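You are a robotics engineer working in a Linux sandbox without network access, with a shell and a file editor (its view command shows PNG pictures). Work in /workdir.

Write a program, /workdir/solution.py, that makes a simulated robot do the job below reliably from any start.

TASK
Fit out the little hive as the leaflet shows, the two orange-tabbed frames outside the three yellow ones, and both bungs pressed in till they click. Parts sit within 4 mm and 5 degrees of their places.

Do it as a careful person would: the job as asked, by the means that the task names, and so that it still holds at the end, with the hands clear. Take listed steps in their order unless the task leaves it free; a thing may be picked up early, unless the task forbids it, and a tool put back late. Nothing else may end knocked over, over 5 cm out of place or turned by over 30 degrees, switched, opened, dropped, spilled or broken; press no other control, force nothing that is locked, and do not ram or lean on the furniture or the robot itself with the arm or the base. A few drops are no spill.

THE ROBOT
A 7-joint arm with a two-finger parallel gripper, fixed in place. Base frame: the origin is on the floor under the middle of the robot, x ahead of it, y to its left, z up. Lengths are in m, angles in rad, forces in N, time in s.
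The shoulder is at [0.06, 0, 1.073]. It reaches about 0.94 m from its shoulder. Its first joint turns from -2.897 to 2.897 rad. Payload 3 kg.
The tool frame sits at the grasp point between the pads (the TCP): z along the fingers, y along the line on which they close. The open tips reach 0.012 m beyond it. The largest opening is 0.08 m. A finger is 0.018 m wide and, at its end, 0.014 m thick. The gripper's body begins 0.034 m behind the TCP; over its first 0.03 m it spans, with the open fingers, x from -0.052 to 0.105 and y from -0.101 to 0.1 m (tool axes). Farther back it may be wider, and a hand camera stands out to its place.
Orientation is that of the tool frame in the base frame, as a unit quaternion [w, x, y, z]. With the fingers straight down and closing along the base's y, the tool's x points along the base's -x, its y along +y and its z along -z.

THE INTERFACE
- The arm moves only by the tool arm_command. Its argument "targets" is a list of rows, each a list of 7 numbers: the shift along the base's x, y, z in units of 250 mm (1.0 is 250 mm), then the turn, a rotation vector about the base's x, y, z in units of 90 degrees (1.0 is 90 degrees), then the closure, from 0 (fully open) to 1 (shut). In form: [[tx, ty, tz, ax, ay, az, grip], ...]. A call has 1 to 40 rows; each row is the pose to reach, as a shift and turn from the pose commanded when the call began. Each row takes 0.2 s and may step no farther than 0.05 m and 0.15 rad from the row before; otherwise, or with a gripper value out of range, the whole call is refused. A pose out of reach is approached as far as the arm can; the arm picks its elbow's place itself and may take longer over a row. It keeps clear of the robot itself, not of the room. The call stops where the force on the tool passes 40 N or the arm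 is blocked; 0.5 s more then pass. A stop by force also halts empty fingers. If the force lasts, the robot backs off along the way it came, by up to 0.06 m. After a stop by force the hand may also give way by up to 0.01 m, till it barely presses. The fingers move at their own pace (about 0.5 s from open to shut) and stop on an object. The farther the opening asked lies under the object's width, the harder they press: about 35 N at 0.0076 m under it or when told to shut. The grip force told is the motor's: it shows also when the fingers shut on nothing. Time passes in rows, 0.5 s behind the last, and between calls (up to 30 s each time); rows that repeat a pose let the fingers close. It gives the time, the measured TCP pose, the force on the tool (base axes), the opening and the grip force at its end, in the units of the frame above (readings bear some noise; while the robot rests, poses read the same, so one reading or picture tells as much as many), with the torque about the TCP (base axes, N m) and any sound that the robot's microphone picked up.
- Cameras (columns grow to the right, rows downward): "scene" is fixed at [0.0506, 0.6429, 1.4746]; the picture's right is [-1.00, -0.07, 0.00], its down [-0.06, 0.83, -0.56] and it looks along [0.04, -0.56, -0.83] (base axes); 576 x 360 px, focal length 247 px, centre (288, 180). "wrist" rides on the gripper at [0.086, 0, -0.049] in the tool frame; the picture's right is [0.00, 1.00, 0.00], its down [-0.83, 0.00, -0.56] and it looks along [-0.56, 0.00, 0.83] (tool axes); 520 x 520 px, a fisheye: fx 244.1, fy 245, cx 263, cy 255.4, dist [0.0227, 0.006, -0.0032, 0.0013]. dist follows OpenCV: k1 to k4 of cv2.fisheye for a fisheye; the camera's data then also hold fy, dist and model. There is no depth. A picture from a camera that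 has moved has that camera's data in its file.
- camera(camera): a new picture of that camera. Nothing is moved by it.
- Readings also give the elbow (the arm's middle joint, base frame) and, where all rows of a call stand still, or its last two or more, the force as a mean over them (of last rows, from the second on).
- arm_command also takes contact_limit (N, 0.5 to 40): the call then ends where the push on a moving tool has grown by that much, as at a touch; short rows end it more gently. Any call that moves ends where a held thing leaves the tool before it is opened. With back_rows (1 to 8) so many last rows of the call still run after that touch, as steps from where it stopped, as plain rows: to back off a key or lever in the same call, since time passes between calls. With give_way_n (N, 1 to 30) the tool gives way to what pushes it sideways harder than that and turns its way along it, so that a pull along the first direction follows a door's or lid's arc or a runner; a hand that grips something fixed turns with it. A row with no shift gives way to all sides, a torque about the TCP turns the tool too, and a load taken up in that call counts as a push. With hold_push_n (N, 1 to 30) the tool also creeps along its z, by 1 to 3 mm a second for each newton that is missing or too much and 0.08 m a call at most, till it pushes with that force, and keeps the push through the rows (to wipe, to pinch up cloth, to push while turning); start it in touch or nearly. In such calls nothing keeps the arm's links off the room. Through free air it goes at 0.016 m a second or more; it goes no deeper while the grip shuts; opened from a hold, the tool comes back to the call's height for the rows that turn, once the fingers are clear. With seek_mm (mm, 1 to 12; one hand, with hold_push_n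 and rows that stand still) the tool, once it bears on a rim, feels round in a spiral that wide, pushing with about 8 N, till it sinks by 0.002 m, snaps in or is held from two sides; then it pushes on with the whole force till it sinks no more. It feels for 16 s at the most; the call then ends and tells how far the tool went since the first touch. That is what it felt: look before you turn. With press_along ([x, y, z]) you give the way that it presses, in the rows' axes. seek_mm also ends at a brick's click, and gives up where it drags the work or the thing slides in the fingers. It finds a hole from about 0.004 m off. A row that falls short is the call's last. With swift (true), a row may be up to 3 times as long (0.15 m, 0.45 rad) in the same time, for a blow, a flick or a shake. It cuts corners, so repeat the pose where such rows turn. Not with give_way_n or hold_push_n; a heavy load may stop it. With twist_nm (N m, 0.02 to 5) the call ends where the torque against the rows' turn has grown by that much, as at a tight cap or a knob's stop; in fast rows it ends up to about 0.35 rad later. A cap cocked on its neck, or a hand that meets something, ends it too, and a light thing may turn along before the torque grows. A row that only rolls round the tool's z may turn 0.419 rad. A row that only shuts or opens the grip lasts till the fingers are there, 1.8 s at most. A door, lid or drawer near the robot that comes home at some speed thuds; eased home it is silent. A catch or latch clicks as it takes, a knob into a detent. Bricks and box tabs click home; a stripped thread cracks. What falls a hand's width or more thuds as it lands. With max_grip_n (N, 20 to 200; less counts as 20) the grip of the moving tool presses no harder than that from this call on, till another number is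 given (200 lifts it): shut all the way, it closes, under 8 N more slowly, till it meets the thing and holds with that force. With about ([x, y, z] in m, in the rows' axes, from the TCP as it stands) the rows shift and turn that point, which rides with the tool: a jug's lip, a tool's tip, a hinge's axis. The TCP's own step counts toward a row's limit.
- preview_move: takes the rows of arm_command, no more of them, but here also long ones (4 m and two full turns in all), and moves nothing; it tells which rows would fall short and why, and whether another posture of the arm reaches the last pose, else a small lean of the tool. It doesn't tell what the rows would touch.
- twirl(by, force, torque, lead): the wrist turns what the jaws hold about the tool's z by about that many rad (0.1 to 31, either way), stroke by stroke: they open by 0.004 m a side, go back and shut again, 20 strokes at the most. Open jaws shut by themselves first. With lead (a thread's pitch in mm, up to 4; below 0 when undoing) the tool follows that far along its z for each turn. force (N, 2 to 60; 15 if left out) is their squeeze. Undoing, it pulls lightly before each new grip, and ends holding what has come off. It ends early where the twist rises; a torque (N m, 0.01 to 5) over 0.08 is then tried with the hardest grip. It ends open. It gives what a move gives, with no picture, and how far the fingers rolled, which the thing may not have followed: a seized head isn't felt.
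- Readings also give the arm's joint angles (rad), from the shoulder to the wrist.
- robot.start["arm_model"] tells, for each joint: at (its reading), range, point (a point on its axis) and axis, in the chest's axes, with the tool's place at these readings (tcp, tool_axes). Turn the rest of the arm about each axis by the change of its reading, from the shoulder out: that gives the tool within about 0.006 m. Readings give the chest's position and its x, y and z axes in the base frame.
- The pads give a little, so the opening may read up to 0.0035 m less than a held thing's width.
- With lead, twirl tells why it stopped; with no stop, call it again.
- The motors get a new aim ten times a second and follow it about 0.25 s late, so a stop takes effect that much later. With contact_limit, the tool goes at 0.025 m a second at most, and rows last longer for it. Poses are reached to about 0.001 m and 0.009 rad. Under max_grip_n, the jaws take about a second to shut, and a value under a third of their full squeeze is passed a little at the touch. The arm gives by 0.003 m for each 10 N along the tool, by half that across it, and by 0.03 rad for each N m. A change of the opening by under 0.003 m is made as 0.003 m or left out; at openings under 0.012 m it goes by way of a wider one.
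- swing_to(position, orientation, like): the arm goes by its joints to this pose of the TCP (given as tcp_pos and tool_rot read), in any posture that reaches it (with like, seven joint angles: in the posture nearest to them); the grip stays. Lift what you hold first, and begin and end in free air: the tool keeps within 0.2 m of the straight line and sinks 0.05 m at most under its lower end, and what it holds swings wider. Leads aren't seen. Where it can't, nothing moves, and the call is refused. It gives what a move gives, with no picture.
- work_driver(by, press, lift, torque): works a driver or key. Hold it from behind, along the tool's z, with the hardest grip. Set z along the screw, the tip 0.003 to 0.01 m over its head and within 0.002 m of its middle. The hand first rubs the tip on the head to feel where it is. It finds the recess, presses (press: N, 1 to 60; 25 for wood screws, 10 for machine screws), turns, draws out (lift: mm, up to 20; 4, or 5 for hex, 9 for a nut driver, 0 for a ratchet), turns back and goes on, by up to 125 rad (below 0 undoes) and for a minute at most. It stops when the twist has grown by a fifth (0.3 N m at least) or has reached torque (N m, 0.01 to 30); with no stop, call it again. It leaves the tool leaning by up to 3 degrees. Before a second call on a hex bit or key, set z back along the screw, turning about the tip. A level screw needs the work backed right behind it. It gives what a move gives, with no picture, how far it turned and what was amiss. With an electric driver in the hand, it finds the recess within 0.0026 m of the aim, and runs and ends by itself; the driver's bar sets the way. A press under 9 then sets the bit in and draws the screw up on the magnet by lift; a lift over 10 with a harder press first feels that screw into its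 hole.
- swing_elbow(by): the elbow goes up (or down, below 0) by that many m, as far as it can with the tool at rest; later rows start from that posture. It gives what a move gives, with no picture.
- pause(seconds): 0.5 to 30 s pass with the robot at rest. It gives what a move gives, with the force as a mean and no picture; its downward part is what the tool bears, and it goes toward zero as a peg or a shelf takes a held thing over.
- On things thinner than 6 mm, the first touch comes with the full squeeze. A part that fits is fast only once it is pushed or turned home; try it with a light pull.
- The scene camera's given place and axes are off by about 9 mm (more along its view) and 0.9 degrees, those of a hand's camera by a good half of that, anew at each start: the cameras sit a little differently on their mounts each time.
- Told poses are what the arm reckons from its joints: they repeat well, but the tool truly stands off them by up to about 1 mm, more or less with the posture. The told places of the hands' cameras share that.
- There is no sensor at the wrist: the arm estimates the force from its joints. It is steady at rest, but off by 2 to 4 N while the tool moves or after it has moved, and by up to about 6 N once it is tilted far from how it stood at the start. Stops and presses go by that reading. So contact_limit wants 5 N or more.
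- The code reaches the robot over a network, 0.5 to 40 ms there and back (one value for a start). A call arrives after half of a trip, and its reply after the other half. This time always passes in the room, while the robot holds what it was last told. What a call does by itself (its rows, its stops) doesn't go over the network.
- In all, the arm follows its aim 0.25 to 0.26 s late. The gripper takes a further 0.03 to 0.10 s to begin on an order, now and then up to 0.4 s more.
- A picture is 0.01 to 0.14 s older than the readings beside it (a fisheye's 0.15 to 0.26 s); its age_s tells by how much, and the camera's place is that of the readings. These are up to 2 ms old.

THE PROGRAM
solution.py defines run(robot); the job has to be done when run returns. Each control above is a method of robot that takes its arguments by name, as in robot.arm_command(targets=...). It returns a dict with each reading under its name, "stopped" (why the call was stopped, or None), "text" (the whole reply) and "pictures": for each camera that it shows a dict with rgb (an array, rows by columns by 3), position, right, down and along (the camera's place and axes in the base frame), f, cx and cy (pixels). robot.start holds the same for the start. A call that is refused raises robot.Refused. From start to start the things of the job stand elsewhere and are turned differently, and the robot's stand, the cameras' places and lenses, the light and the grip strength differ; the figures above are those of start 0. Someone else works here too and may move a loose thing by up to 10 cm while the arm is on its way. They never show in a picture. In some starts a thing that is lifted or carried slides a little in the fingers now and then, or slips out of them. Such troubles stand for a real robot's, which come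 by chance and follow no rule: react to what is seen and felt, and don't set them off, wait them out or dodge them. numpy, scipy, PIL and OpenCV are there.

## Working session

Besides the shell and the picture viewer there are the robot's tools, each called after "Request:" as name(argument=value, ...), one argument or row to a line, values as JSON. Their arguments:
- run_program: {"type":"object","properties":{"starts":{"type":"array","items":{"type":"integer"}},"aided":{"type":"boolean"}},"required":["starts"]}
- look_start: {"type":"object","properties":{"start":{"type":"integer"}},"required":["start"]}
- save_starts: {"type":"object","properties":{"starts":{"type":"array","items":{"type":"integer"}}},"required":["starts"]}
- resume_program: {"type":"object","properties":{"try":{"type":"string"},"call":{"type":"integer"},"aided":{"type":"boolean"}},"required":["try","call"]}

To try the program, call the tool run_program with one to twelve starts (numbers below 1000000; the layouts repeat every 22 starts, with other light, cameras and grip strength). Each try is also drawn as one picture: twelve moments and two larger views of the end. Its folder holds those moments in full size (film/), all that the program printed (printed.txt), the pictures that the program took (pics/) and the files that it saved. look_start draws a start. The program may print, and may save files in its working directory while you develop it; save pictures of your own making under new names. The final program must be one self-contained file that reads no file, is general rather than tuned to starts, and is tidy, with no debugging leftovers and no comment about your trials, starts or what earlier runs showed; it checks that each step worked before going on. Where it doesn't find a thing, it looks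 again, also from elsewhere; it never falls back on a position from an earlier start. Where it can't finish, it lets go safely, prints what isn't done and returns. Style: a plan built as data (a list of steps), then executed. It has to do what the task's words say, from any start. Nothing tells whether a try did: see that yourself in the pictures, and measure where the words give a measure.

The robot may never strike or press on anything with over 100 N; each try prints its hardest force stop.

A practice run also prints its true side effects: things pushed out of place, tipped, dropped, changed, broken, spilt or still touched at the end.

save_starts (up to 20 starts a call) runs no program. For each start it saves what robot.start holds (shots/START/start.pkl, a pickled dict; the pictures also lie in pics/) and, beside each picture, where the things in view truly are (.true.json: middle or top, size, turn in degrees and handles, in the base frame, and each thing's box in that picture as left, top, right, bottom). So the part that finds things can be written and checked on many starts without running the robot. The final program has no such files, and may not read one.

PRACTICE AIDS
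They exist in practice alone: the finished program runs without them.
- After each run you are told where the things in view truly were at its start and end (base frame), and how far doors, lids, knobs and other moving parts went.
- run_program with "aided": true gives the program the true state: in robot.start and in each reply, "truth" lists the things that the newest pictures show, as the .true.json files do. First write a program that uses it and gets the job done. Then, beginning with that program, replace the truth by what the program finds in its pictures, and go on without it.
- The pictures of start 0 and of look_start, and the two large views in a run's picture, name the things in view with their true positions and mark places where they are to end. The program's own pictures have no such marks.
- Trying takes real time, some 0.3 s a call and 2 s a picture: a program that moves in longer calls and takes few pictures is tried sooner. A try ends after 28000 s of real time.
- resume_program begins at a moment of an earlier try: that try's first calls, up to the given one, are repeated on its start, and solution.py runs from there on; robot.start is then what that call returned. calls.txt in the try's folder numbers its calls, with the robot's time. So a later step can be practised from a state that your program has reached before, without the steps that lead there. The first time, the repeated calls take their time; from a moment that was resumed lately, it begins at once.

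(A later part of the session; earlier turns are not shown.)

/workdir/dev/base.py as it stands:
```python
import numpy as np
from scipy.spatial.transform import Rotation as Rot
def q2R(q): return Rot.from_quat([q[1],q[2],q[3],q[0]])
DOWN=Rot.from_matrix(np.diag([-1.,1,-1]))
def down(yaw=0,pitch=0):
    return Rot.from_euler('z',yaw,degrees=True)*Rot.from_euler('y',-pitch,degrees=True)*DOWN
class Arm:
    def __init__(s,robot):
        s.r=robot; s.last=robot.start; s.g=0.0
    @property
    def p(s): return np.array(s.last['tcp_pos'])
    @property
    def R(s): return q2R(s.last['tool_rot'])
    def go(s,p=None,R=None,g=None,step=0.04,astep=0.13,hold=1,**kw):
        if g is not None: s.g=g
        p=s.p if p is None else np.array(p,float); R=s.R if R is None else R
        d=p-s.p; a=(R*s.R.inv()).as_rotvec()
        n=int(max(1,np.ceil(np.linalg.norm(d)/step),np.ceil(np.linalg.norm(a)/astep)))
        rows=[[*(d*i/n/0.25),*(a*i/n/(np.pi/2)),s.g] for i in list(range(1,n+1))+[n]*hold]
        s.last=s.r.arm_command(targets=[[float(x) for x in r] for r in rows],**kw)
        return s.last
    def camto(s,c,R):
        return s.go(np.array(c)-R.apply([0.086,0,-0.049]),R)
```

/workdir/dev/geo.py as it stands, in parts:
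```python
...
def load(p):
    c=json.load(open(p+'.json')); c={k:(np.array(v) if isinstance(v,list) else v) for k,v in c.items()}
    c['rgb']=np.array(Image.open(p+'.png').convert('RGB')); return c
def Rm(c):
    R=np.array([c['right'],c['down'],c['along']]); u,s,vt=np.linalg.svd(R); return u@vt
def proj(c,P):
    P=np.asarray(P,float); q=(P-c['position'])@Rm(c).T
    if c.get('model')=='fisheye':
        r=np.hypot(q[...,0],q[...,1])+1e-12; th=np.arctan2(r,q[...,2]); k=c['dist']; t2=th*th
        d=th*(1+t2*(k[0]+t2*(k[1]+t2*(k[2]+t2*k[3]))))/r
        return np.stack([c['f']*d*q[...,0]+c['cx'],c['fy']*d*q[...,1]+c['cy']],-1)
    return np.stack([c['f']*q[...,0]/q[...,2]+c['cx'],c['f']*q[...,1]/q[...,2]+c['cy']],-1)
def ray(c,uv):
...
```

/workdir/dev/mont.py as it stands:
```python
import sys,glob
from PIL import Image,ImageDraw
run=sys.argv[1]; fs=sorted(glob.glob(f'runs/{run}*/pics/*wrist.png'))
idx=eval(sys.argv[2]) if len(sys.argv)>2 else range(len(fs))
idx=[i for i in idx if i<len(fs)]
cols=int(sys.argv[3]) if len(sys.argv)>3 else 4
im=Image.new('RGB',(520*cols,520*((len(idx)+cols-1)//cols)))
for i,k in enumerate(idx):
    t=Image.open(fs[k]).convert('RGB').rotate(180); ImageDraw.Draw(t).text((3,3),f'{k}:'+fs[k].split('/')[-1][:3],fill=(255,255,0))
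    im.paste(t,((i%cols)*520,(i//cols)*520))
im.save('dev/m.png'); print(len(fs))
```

View /workdir/dev/m.png

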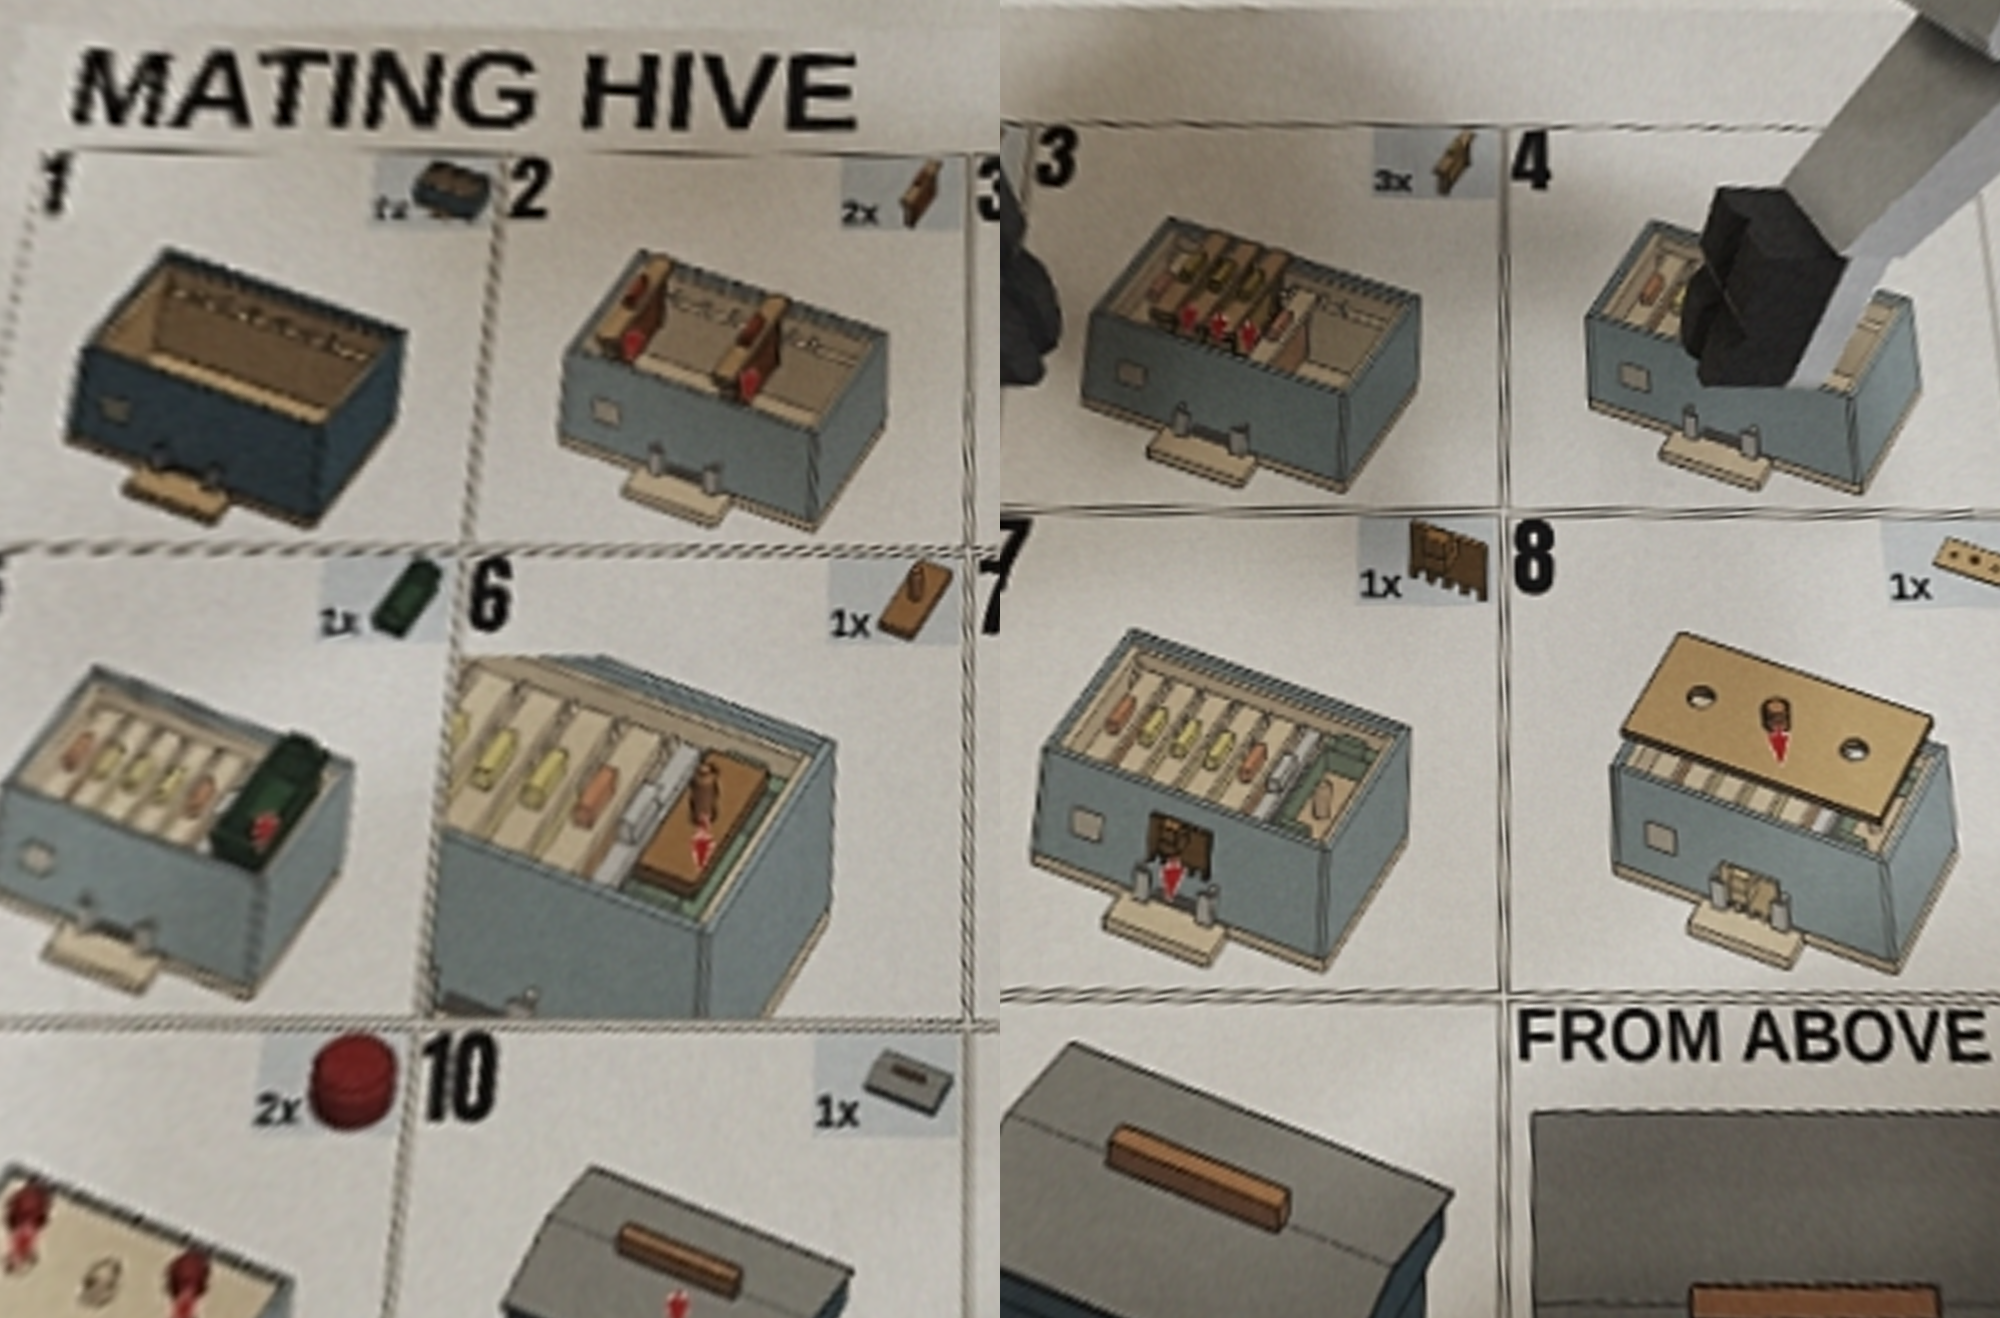

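```bash
cd /workdir; cat dev/base.py > solution.py; cat >> solution.py <<'E'
import json
def run(robot):
    a=Arm(robot)
    log=[]
    def shot(p,R,tag):
        r=a.go(p,R,hold=3); c=robot.camera(camera='wrist')
        print(len(log)+1,tag,r['tcp_pos'],r['stopped'],r['joint angles'])
        log.append({k:r[k] for k in ('tcp_pos','tool_rot','joint angles')})
    shot((0.62,0.12,1.02),down(0,-20),'cal')
    shot((0.60,0.20,1.0),down(80,-20),'cal')
    shot((0.60,0.20,0.98),down(0,10),'cal')
    shot((0.60,0.05,1.0),down(-80,-20),'cal')
    shot((0.60,0.05,1.0),down(-140,-20),'cal')
    shot((0.66,0.118,0.93),down(-90,-30),'hive')
    shot((0.686,0.06,0.93),down(-90,-10),'hive')
    shot((0.74,0.118,0.93),down(0,-30),'hive')
    shot((0.686,0.118,0.92),down(0,-10),'hive')
    shot((0.686,0.19,0.93),down(90,-10),'hive')
    shot((0.686,0.16,0.93),down(90,-30),'hive')
    a.go((0.66,0.2,0.96),down(0,0))
    shot((0.686,0.20,0.93),down(-90,-25),'front')
    shot((0.74,0.24,0.90),down(-90,-5),'front')
    shot((0.686,0.25,0.82),down(-90,0),'front')
    shot((0.66,0.235,0.80),down(-90,0),'front')
    shot((0.62,0.31,0.80),down(-70,0),'bungs')
    a.go((0.55,0.3,0.93),down(-45,0))
    shot((0.52,0.275,0.80),down(0,0),'gate')
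    shot((0.50,0.27,0.785),down(-78,0),'gate')
    shot((0.47,0.275,0.79),down(-168,0),'gate')
    a.go((0.48,0.3,0.93),down(-90,0))
    shot((0.48,0.25,0.80),down(0,20),'gate')
    shot((0.49,0.28,0.80),down(80,20),'gate')
    a.go((0.48,0.2,0.95),down(0,0))
    shot((0.48,0.12,0.81),down(0,0),'holder')
    shot((0.45,0.12,0.81),down(0,15),'holder')
    a.go((0.43,0.12,0.95),down(0,0))
    a.go((0.45,0.12,0.95),down(-90,0))
    shot((0.46,0.13,0.81),down(-90,10),'holder')
    a.go((0.45,0.1,0.95),down(-90,0))
    shot((0.553,-0.07,0.86),down(-63,-15),'feeder')
    shot((0.53,-0.07,0.85),down(27,0),'feeder')
    shot((0.50,-0.09,0.83),down(27,20),'feeder')
    shot((0.53,-0.16,0.82),down(31,10),'float')
    a.go((0.53,-0.16,0.93),down(0,0))
    shot((0.53,-0.12,0.85),down(110,10),'float')
    a.go((0.6,-0.1,0.95),down(0,0))
    shot((0.705,-0.1,0.89),down(0,0),'rack')
    shot((0.74,-0.1,0.90),down(0,-25),'rack')
    shot((0.705,-0.21,0.89),down(90,10),'rack')
    shot((0.705,-0.27,0.84),down(90,25),'rack')
    a.go((0.6,-0.25,1.0),down(45,0))
    a.go((0.5,0.4,0.95),down(0,0))
    shot((0.53,0.48,0.83),down(0,0),'crown')
    shot((0.51,0.53,0.81),down(90,-10),'crown')
    shot((0.45,0.48,0.79),down(0,20),'crown')
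    a.go((0.5,0.48,0.9),down(0,20))
    shot((0.66,0.53,0.87),down(14,20),'roof')
    shot((0.62,0.5,0.82),down(14,30),'roof')
    a.go((0.62,0.45,0.95),down(40,20))
    shot((0.72,0.39,0.88),down(70,20),'roof')
    a.go((0.62,0.45,0.98),down(0,0))
    json.dump(log,open('log.json','w'))
E
```

```text
(no output)
```

Request:
run_program(
  starts=[4],
)

```text
start 4: the program ran to its end; ended at 136 s after 92 calls; force stops 0; side effects: none; picture: runs/006_start4/film.png
truly, at the start (base frame, m): hive box middle [0.686, 0.118, 0.805], turned 177.0 degrees; full comb frame middle [0.705, -0.124, 0.797], turned -90.0 degrees; wax sheet frame middle [0.705, -0.01, 0.797], turned -90.0 degrees; wax sheet frame middle [0.705, -0.086, 0.797], turned -90.0 degrees; wax sheet frame middle [0.705, -0.2, 0.797], turned -90.0 degrees; full comb frame middle [0.705, -0.162, 0.797], turned -90.0 degrees; queen excluder grid middle [0.705, -0.048, 0.794], turned -90.0 degrees; green feeder middle [0.553, -0.052, 0.766], turned 117.0 degrees; cork float middle [0.549, -0.153, 0.763], turned 121.0 degrees; entrance gate middle [0.502, 0.275, 0.752], turned 12.0 degrees; crown board middle [0.512, 0.481, 0.754], turned -94.0 degrees; hive roof middle [0.713, 0.544, 0.777], turned -76.0 degrees; red bung middle [0.656, 0.273, 0.751], turned 111.0 degrees; red bung middle [0.595, 0.285, 0.751], turned 163.0 degrees
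truly, at the end (base frame, m): hive box middle [0.687, 0.118, 0.805], turned 177.0 degrees; full comb frame middle [0.705, -0.124, 0.797], turned -90.0 degrees; wax sheet frame middle [0.705, -0.01, 0.797], turned -90.0 degrees; wax sheet frame middle [0.705, -0.086, 0.797], turned -90.0 degrees; wax sheet frame middle [0.705, -0.2, 0.797], turned -90.0 degrees; full comb frame middle [0.705, -0.162, 0.797], turned -90.0 degrees; queen excluder grid middle [0.705, -0.048, 0.794], turned -90.0 degrees; green feeder middle [0.553, -0.052, 0.766], turned 117.0 degrees; cork float middle [0.549, -0.153, 0.763], turned 121.0 degrees; entrance gate middle [0.502, 0.275, 0.752], turned 12.0 degrees; crown board middle [0.512, 0.481, 0.754], turned -94.0 degrees; hive roof middle [0.713, 0.544, 0.777], turned -76.0 degrees; red bung middle [0.656, 0.273, 0.751], turned 111.0 degrees; red bung middle [0.595, 0.285, 0.751], turned 163.0 degrees; hive leaflet middle [0.978, 0.372, 0.873], turned -97.0 degrees
ront [0.6855, 0.1994, 0.9297] None [1.086, 0.778, -1.061, 1.787, 1.225, 1.22, 1.114]
13 front [0.7399, 0.2406, 0.9002] None [1.04, 1.049, -1.056, 1.422, 1.026, 1.229, 1.412]
14 front [0.686, 0.2495, 0.8202] None [1.201, 1.11, -1.042, 1.632, 1.077, 1.066, 1.403]
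15 front [0.6602, 0.235, 0.8002] None [1.241, 1.084, -1.019, 1.747, 1.105, 1.007, 1.342]
16 bungs [0.62, 0.3105, 0.7999] None [1.365, 1.044, -0.986, 1.773, 1.07, 0.962, 1.131]
17 gate [0.5194, 0.2743, 0.7997] None [1.475, 0.726, -0.883, 2.19, 0.958, 0.677, -0.096]
18 gate [0.5002, 0.2704, 0.7856] None [1.632, 0.862, -1.009, 2.22, 1.171, 0.771, 1.155]
19 gate [0.4809, 0.2737, 0.7881] None [1.906, 1.278, -1.281, 2.246, 1.513, 1.164, 2.072]
20 gate [0.4796, 0.2504, 0.8003] None [2.035, 1.194, -1.19, 2.41, 1.731, 0.707, -0.398]
21 gate [0.49, 0.2797, 0.7996] None [1.854, 1.18, -1.281, 2.334, 1.833, 1.206, -1.944]
22 holder [0.4801, 0.1198, 0.8099] None [1.794, 1.262, -1.361, 2.463, 1.527, 1.204, -0.63]
23 holder [0.4501, 0.1204, 0.8099] None [2.028, 1.276, -1.302, 2.662, 1.852, 0.977, -0.695]
24 holder [0.4602, 0.1301, 0.8099] None [1.943, 1.417, -1.37, 2.48, 1.477, 1.246, 1.091]
25 feeder [0.5528, -0.0699, 0.8603] None [1.087, 1.094, -1.405, 2.183, 1.279, 1.436, 0.098]
26 feeder [0.5306, -0.0693, 0.8497] None [1.274, 1.014, -1.375, 2.37, 1.279, 1.056, -1.428]
27 feeder [0.4995, -0.0901, 0.8301] None [1.234, 0.878, -1.335, 2.559, 1.742, 0.946, -1.888]
28 float [0.5302, -0.1607, 0.8199] None [0.976, 1.011, -1.276, 2.342, 1.524, 1.031, -1.852]
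29 float [0.5303, -0.1201, 0.8491] None [0.962, 0.787, -1.253, 2.283, 1.089, 1.066, -2.943]
30 rack [0.7049, -0.1003, 0.8906] None [0.841, 1.178, -1.328, 1.717, 1.203, 1.295, -0.771]
31 rack [0.7401, -0.1001, 0.8997] None [0.386, 1.297, -1.201, 0.925, 0.929, 1.843, -0.485]
32 rack [0.7051, -0.2098, 0.8899] None [0.429, 0.997, -1.07, 1.553, 1.049, 1.3, -2.443]
33 rack [0.7043, -0.2703, 0.8402] None [0.066, 1.117, -0.899, 1.271, 1.15, 1.508, -2.529]
34 crown [0.5309, 0.4795, 0.8302] None [1.742, 1.391, -1.346, 1.62, 1.4, 1.342, 0.162]
35 crown [0.5098, 0.5302, 0.81] None [1.67, 1.405, -1.262, 1.358, 1.168, 1.375, -1.164]
36 crown [0.4504, 0.48, 0.7898] None [2.126, 1.452, -1.248, 1.953, 1.496, 0.885, 0.234]
37 roof [0.6592, 0.5301, 0.8694] None [1.478, 1.45, -1.325, 1.232, 1.351, 1.038, 0.047]
38 roof [0.6207, 0.5, 0.8201] None [1.682, 1.447, -1.203, 1.562, 1.503, 0.688, -0.119]
39 roof [0.7208, 0.3898, 0.8807] None [1.222, 1.183, -1.119, 1.395, 1.447, 1.133, -1.356]
```

```bash
cd /workdir; ls runs/006*/; python3 dev/mont.py 006 'range(12,28)'; cp dev/m.png dev/m2.png;  python3 dev/mont.py 006 'range(28,40)'
```

```text
calls.txt
film
film.png
log.json
pics
printed.txt
solution.py
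40
40
```

View /workdir/dev/m2.png

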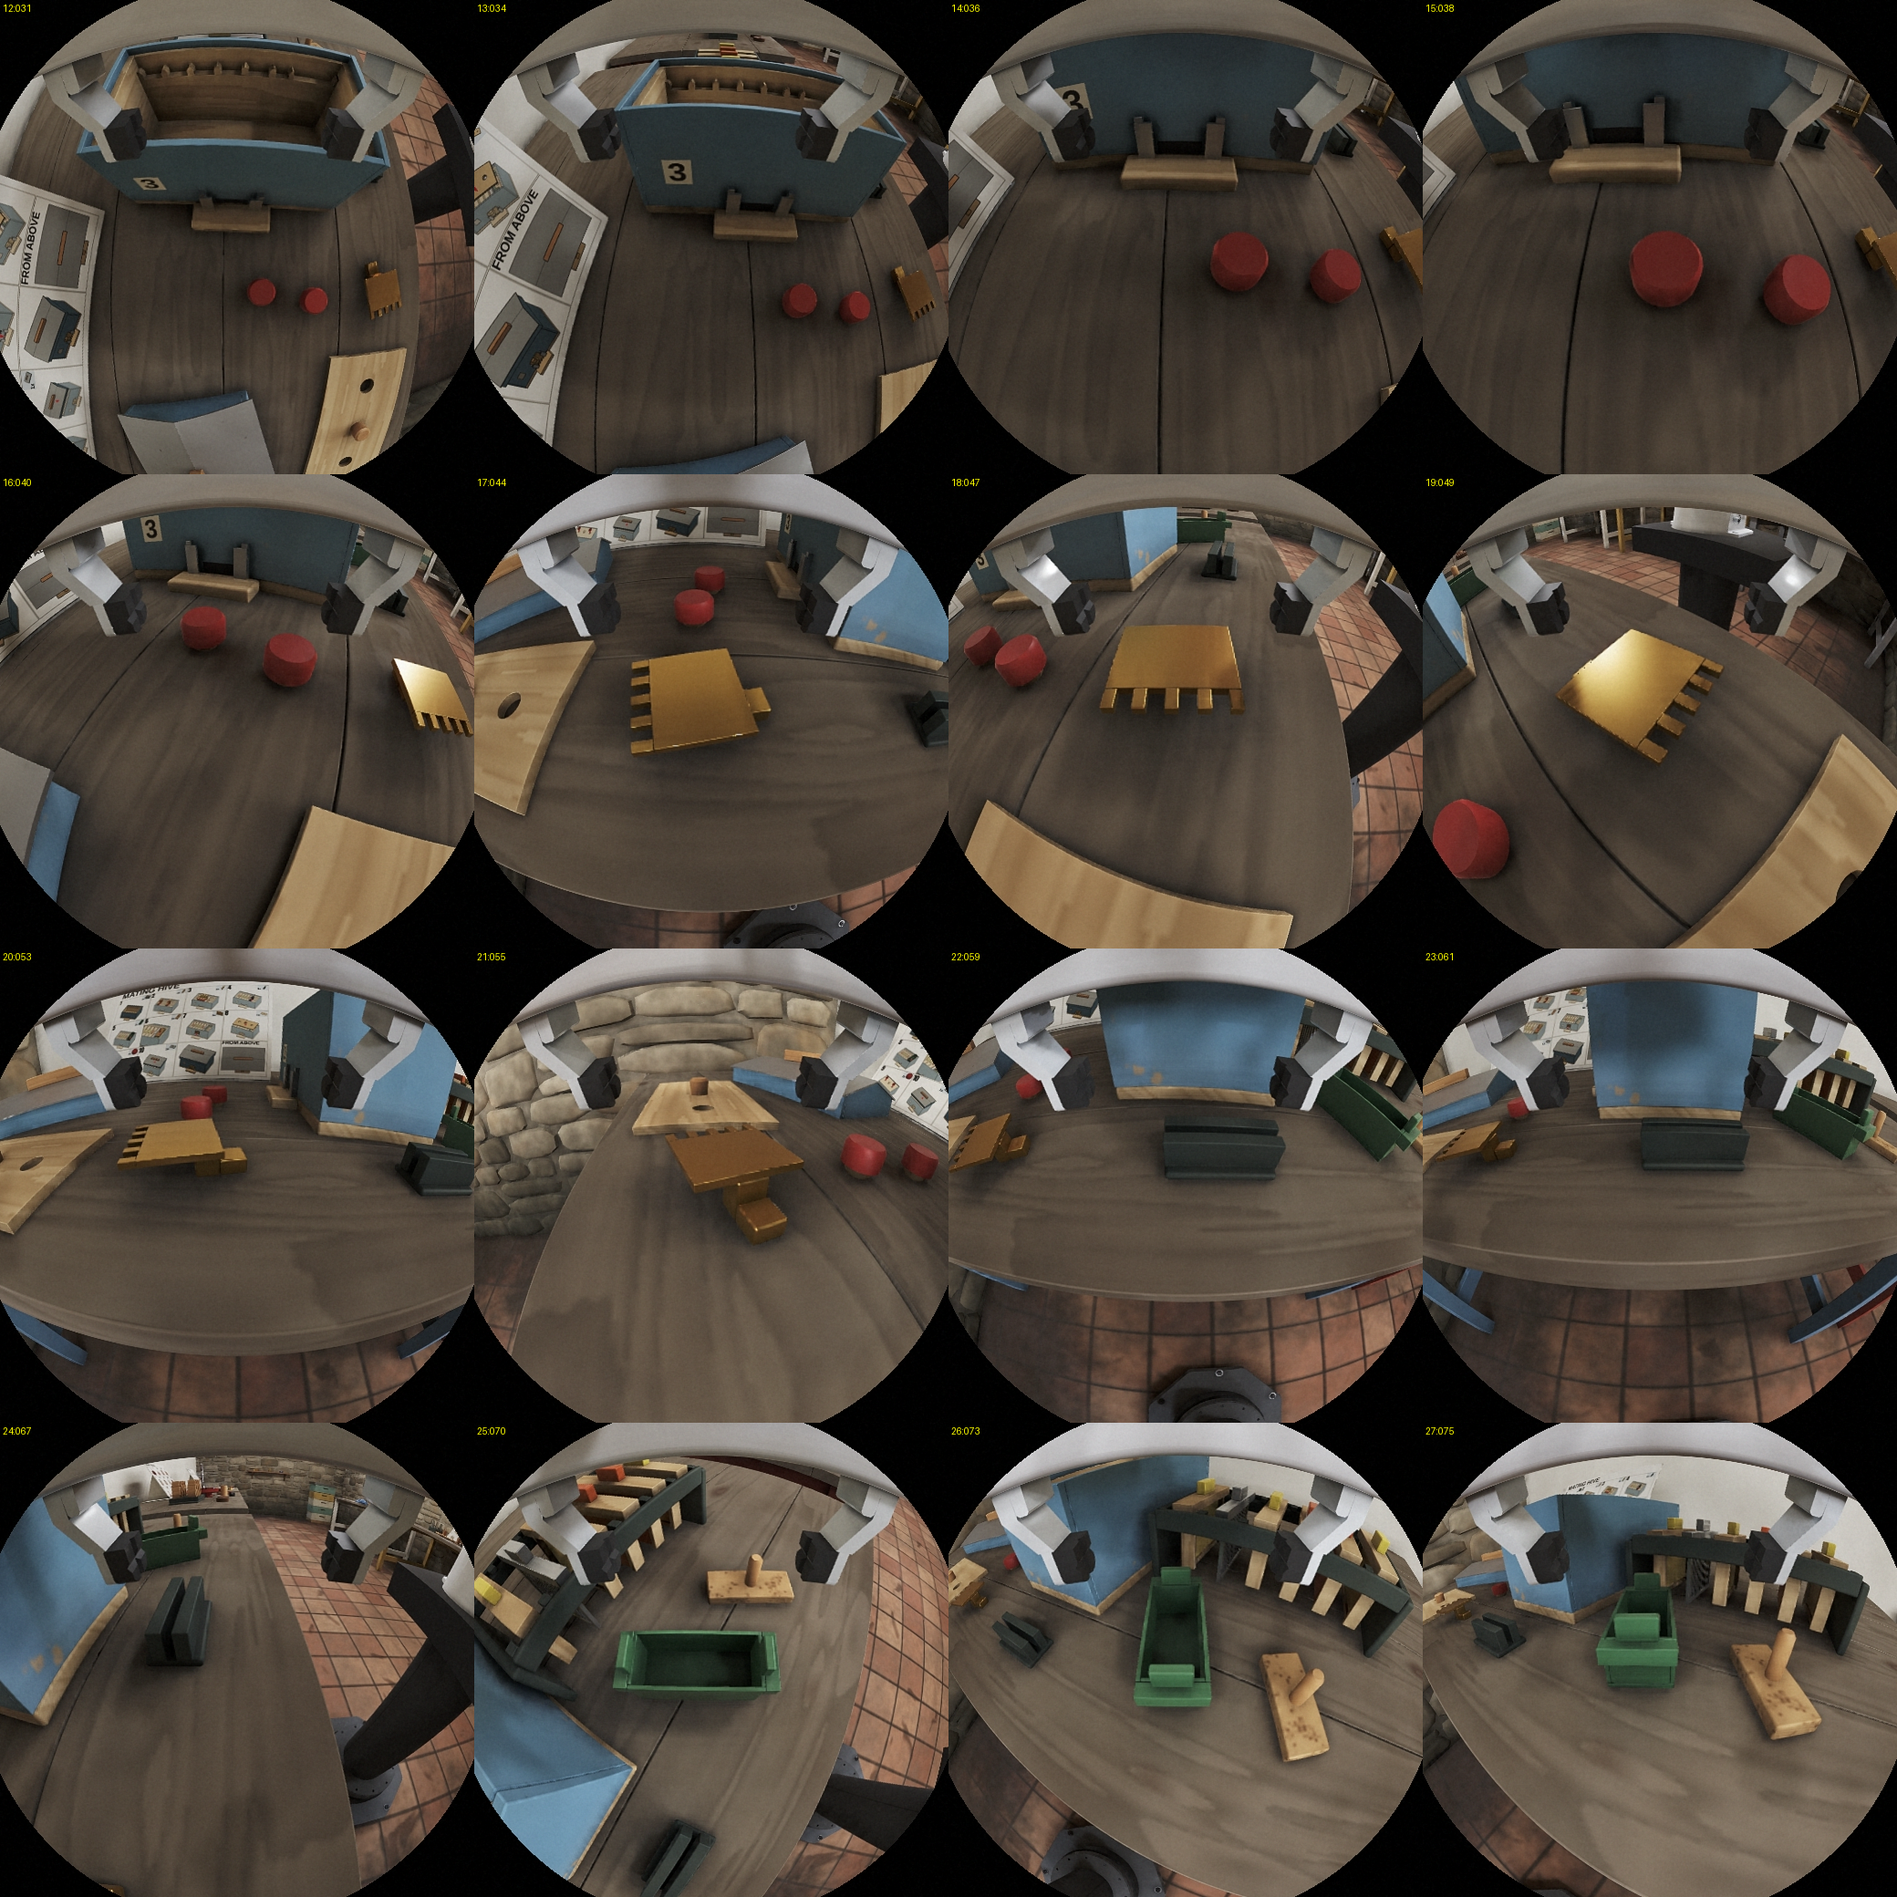

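View /workdir/dev/m.png

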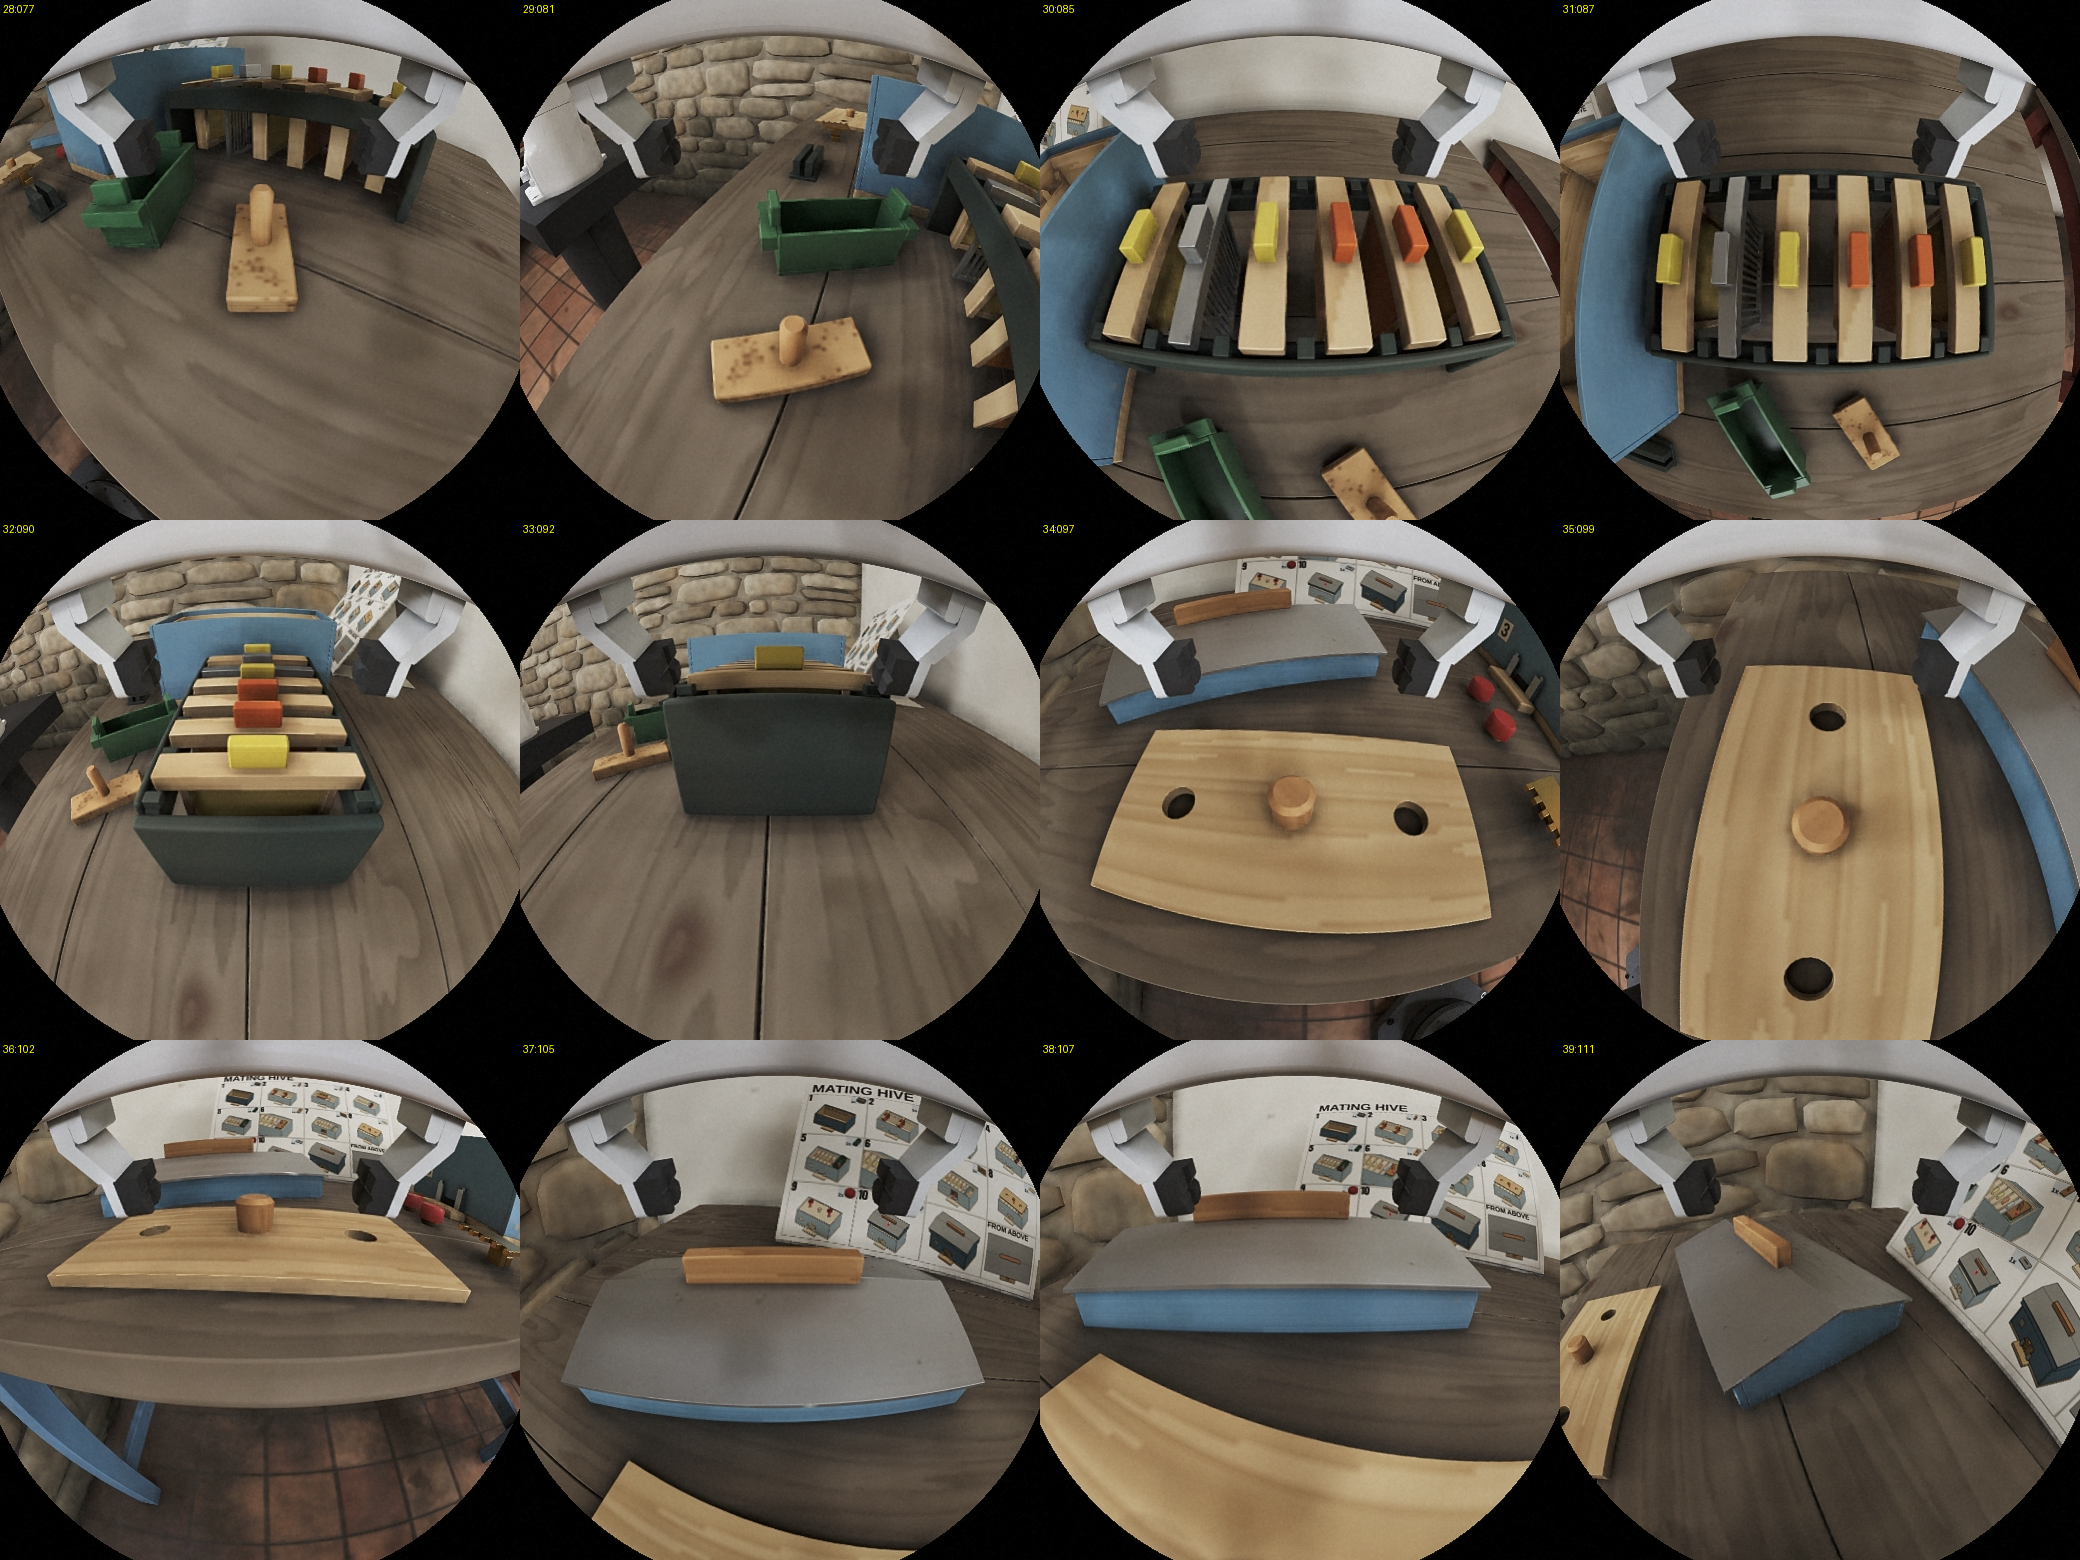

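```bash
cd /workdir; cat > dev/ba.py <<'E'
import sys,glob;sys.path.insert(0,'dev')
from geo import *
from scipy.spatial.transform import Rotation as Rot
from scipy.optimize import least_squares
def fix(c,x):
    R=Rm(c); R2=Rot.from_rotvec(x[:3]).as_matrix()@R
    d=dict(c); d['position']=c['position']+x[3:6]@R; d['right'],d['down'],d['along']=R2; return d
def calib(cams,verbose=True):
    g=np.array([cv2.cvtColor(c['rgb'],cv2.COLOR_RGB2GRAY) for c in cams])
    yy,xx=np.mgrid[:520,:520]
    mask=(np.hypot(xx-260,yy-260)<270)&~((yy>330)&((xx<195)|(xx>325)))&(yy<440)
    sift=cv2.SIFT_create(contrastThreshold=0.012)
    F=[]
    for im in g:
        k,d=sift.detectAndCompute(im,mask.astype(np.uint8)); F.append((np.array([p.pt for p in k])-0.25,d))
    bf=cv2.BFMatcher(); M=[]
    for i in range(len(cams)):
        for j in range(i):
            if not 0.03<np.linalg.norm(cams[i]['position']-cams[j]['position'])<0.35: continue
            for a,b in bf.knnMatch(F[i][1],F[j][1],k=2):
                if a.distance<0.7*b.distance: M.append((i,j,*F[i][0][a.queryIdx],*F[j][0][a.trainIdx]))
    M=np.array(M);I=M[:,0].astype(int);J=M[:,1].astype(int)
    def res(x,sel,pts=False):
        cs=[fix(c,x) for c in cams]; Rs=np.array([Rm(c) for c in cs]);Ps=np.array([c['position'] for c in cs])
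        e=dict(cams[0],right=[1,0,0],down=[0,1,0],along=[0,0,1.])
        off=x[6:8] if len(x)>6 else 0
        a=np.einsum('ni,nij->nj',ray(e,M[sel,2:4]+off),Rs[I[sel]]);b=np.einsum('ni,nij->nj',ray(e,M[sel,4:6]+off),Rs[J[sel]])
        t=Ps[I[sel]]-Ps[J[sel]];t/=np.linalg.norm(t,axis=1,keepdims=True)
        na=np.cross(t,a);nb=np.cross(t,b)
        return (na*b).sum(1)/np.sqrt((na**2).sum(1)+(nb**2).sum(1))*244
    x=np.zeros(6);sel=np.abs(res(x,slice(None)))<20
    for s in (5,2,1,0.5):
        x=least_squares(res,x,args=(sel,),loss='cauchy',f_scale=s,x_scale=0.01).x
        r=res(x,slice(None));sel=np.abs(r)<4*s
    if verbose: print(len(M),sel.sum(),np.median(np.abs(r[sel])),np.degrees(x[:3]),x[3:]*1000)
    return x
if __name__=='__main__':
    fs=sorted(glob.glob(f'runs/{sys.argv[1]}*/pics/*wrist.png'))
    cams=[load(f[:-4]) for f in fs]
    x=calib(cams); calib(cams[:8]); calib(cams[:12]); calib(cams[12:25]); calib(cams[25:])
    np.save(f'dev/cal{sys.argv[1]}.npy',x)
E
time python3 dev/ba.py 006
```

```text
9756 4070 0.29793250698446416 [-0.15545923 -0.16582269  0.11430876] [-0.45223696 -2.3171428  11.01741521]
1529 1076 0.27717155055240034 [-0.13508286 -0.16964214  0.00552266] [-0.57502118 -2.90818363 12.44216946]
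2871 1815 0.28718799365369346 [-0.13877397 -0.13379255 -0.03369208] [-0.45256915 -2.62069707 11.68254331]
1052 333 0.29676941097200826 [-0.01616188 -0.00924714  0.16019571] [-0.28549927 -1.1644055   8.96476567]
896 349 0.39178600820494347 [-0.23664737 -0.27520055  0.22961427] [-0.70740597 -2.1447167  10.41593253]
real	0m8.668s
user	0m13.459s
sys	0m0.591s
```

```bash
cd /workdir; cat > dev/meas.py <<'E'
import sys,glob;sys.path.insert(0,'dev')
from ba import *
def cams_of(run):
    x=np.load(f'dev/cal{run}.npy')
    return [fix(load(f[:-4]),x) for f in sorted(glob.glob(f'runs/{run}*/pics/*wrist.png'))]
def frame(p,yaw):
    R=Rot.from_euler('z',yaw,degrees=True).as_matrix(); return np.array(p,float),R
def view(c,fr,axes,level,ur,vr,ppm=4,gain=1.5,grid=10):
    """axes e.g. 'xy','xz','yz'; level of third axis in mm; ranges in mm; v up"""
    o,R=fr; iu,iv=['xyz'.index(a) for a in axes]; iw=3-iu-iv
    a=np.arange(ur[0],ur[1],1/ppm);b=np.arange(vr[1],vr[0],-1/ppm)
    L=np.zeros((len(b),len(a),3));L[...,iu]=a[None];L[...,iv]=b[:,None];L[...,iw]=level
    m=proj(c,o+L@R.T/1000).astype(np.float32)
    im=cv2.remap(c['rgb'],m[...,0],m[...,1],cv2.INTER_CUBIC)
    im=np.clip(255*(im/255.)**(1/gain),0,255).astype(np.uint8)
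    for u in range(int(np.ceil(ur[0]/grid))*grid,int(ur[1]),grid):
        x=int(round((u-ur[0])*ppm)); cv2.putText(im,str(u),(x-8,10),0,0.33,(255,255,0),1)
        for v in range(int(np.ceil(vr[0]/grid))*grid,int(vr[1]),grid):
            y=int(round((vr[1]-v)*ppm)); cv2.drawMarker(im,(x,y),(0,255,0),0,4,1)
    for v in range(int(np.ceil(vr[0]/grid))*grid,int(vr[1]),grid):
        y=int(round((vr[1]-v)*ppm)); cv2.putText(im,str(v),(0,y+3),0,0.33,(255,255,0),1)
    return im
def save(rows,f='dev/m.png'):
    rs=[]
    for r in rows:
        h=max(i.shape[0] for i in r); rs.append(np.hstack([np.pad(i,((0,h-i.shape[0]),(0,4),(0,0))) for i in r]))
    w=max(r.shape[1] for r in rs)
    Image.fromarray(np.vstack([np.pad(r,((0,4),(0,w-r.shape[1]),(0,0))) for r in rs])).save(f)
E
python3 -c "
import sys;sys.path.insert(0,'dev')
from meas import *
C=cams_of('006');H=frame((0.686-0.0008,0.118-0.015,0.74),177)
save([[view(C[i],H,'xy',131,(-135,135),(-85,85),3.6) for i in r] for r in ((1,7),(8,11),(6,9))])
"
```

```text
(no output)
```

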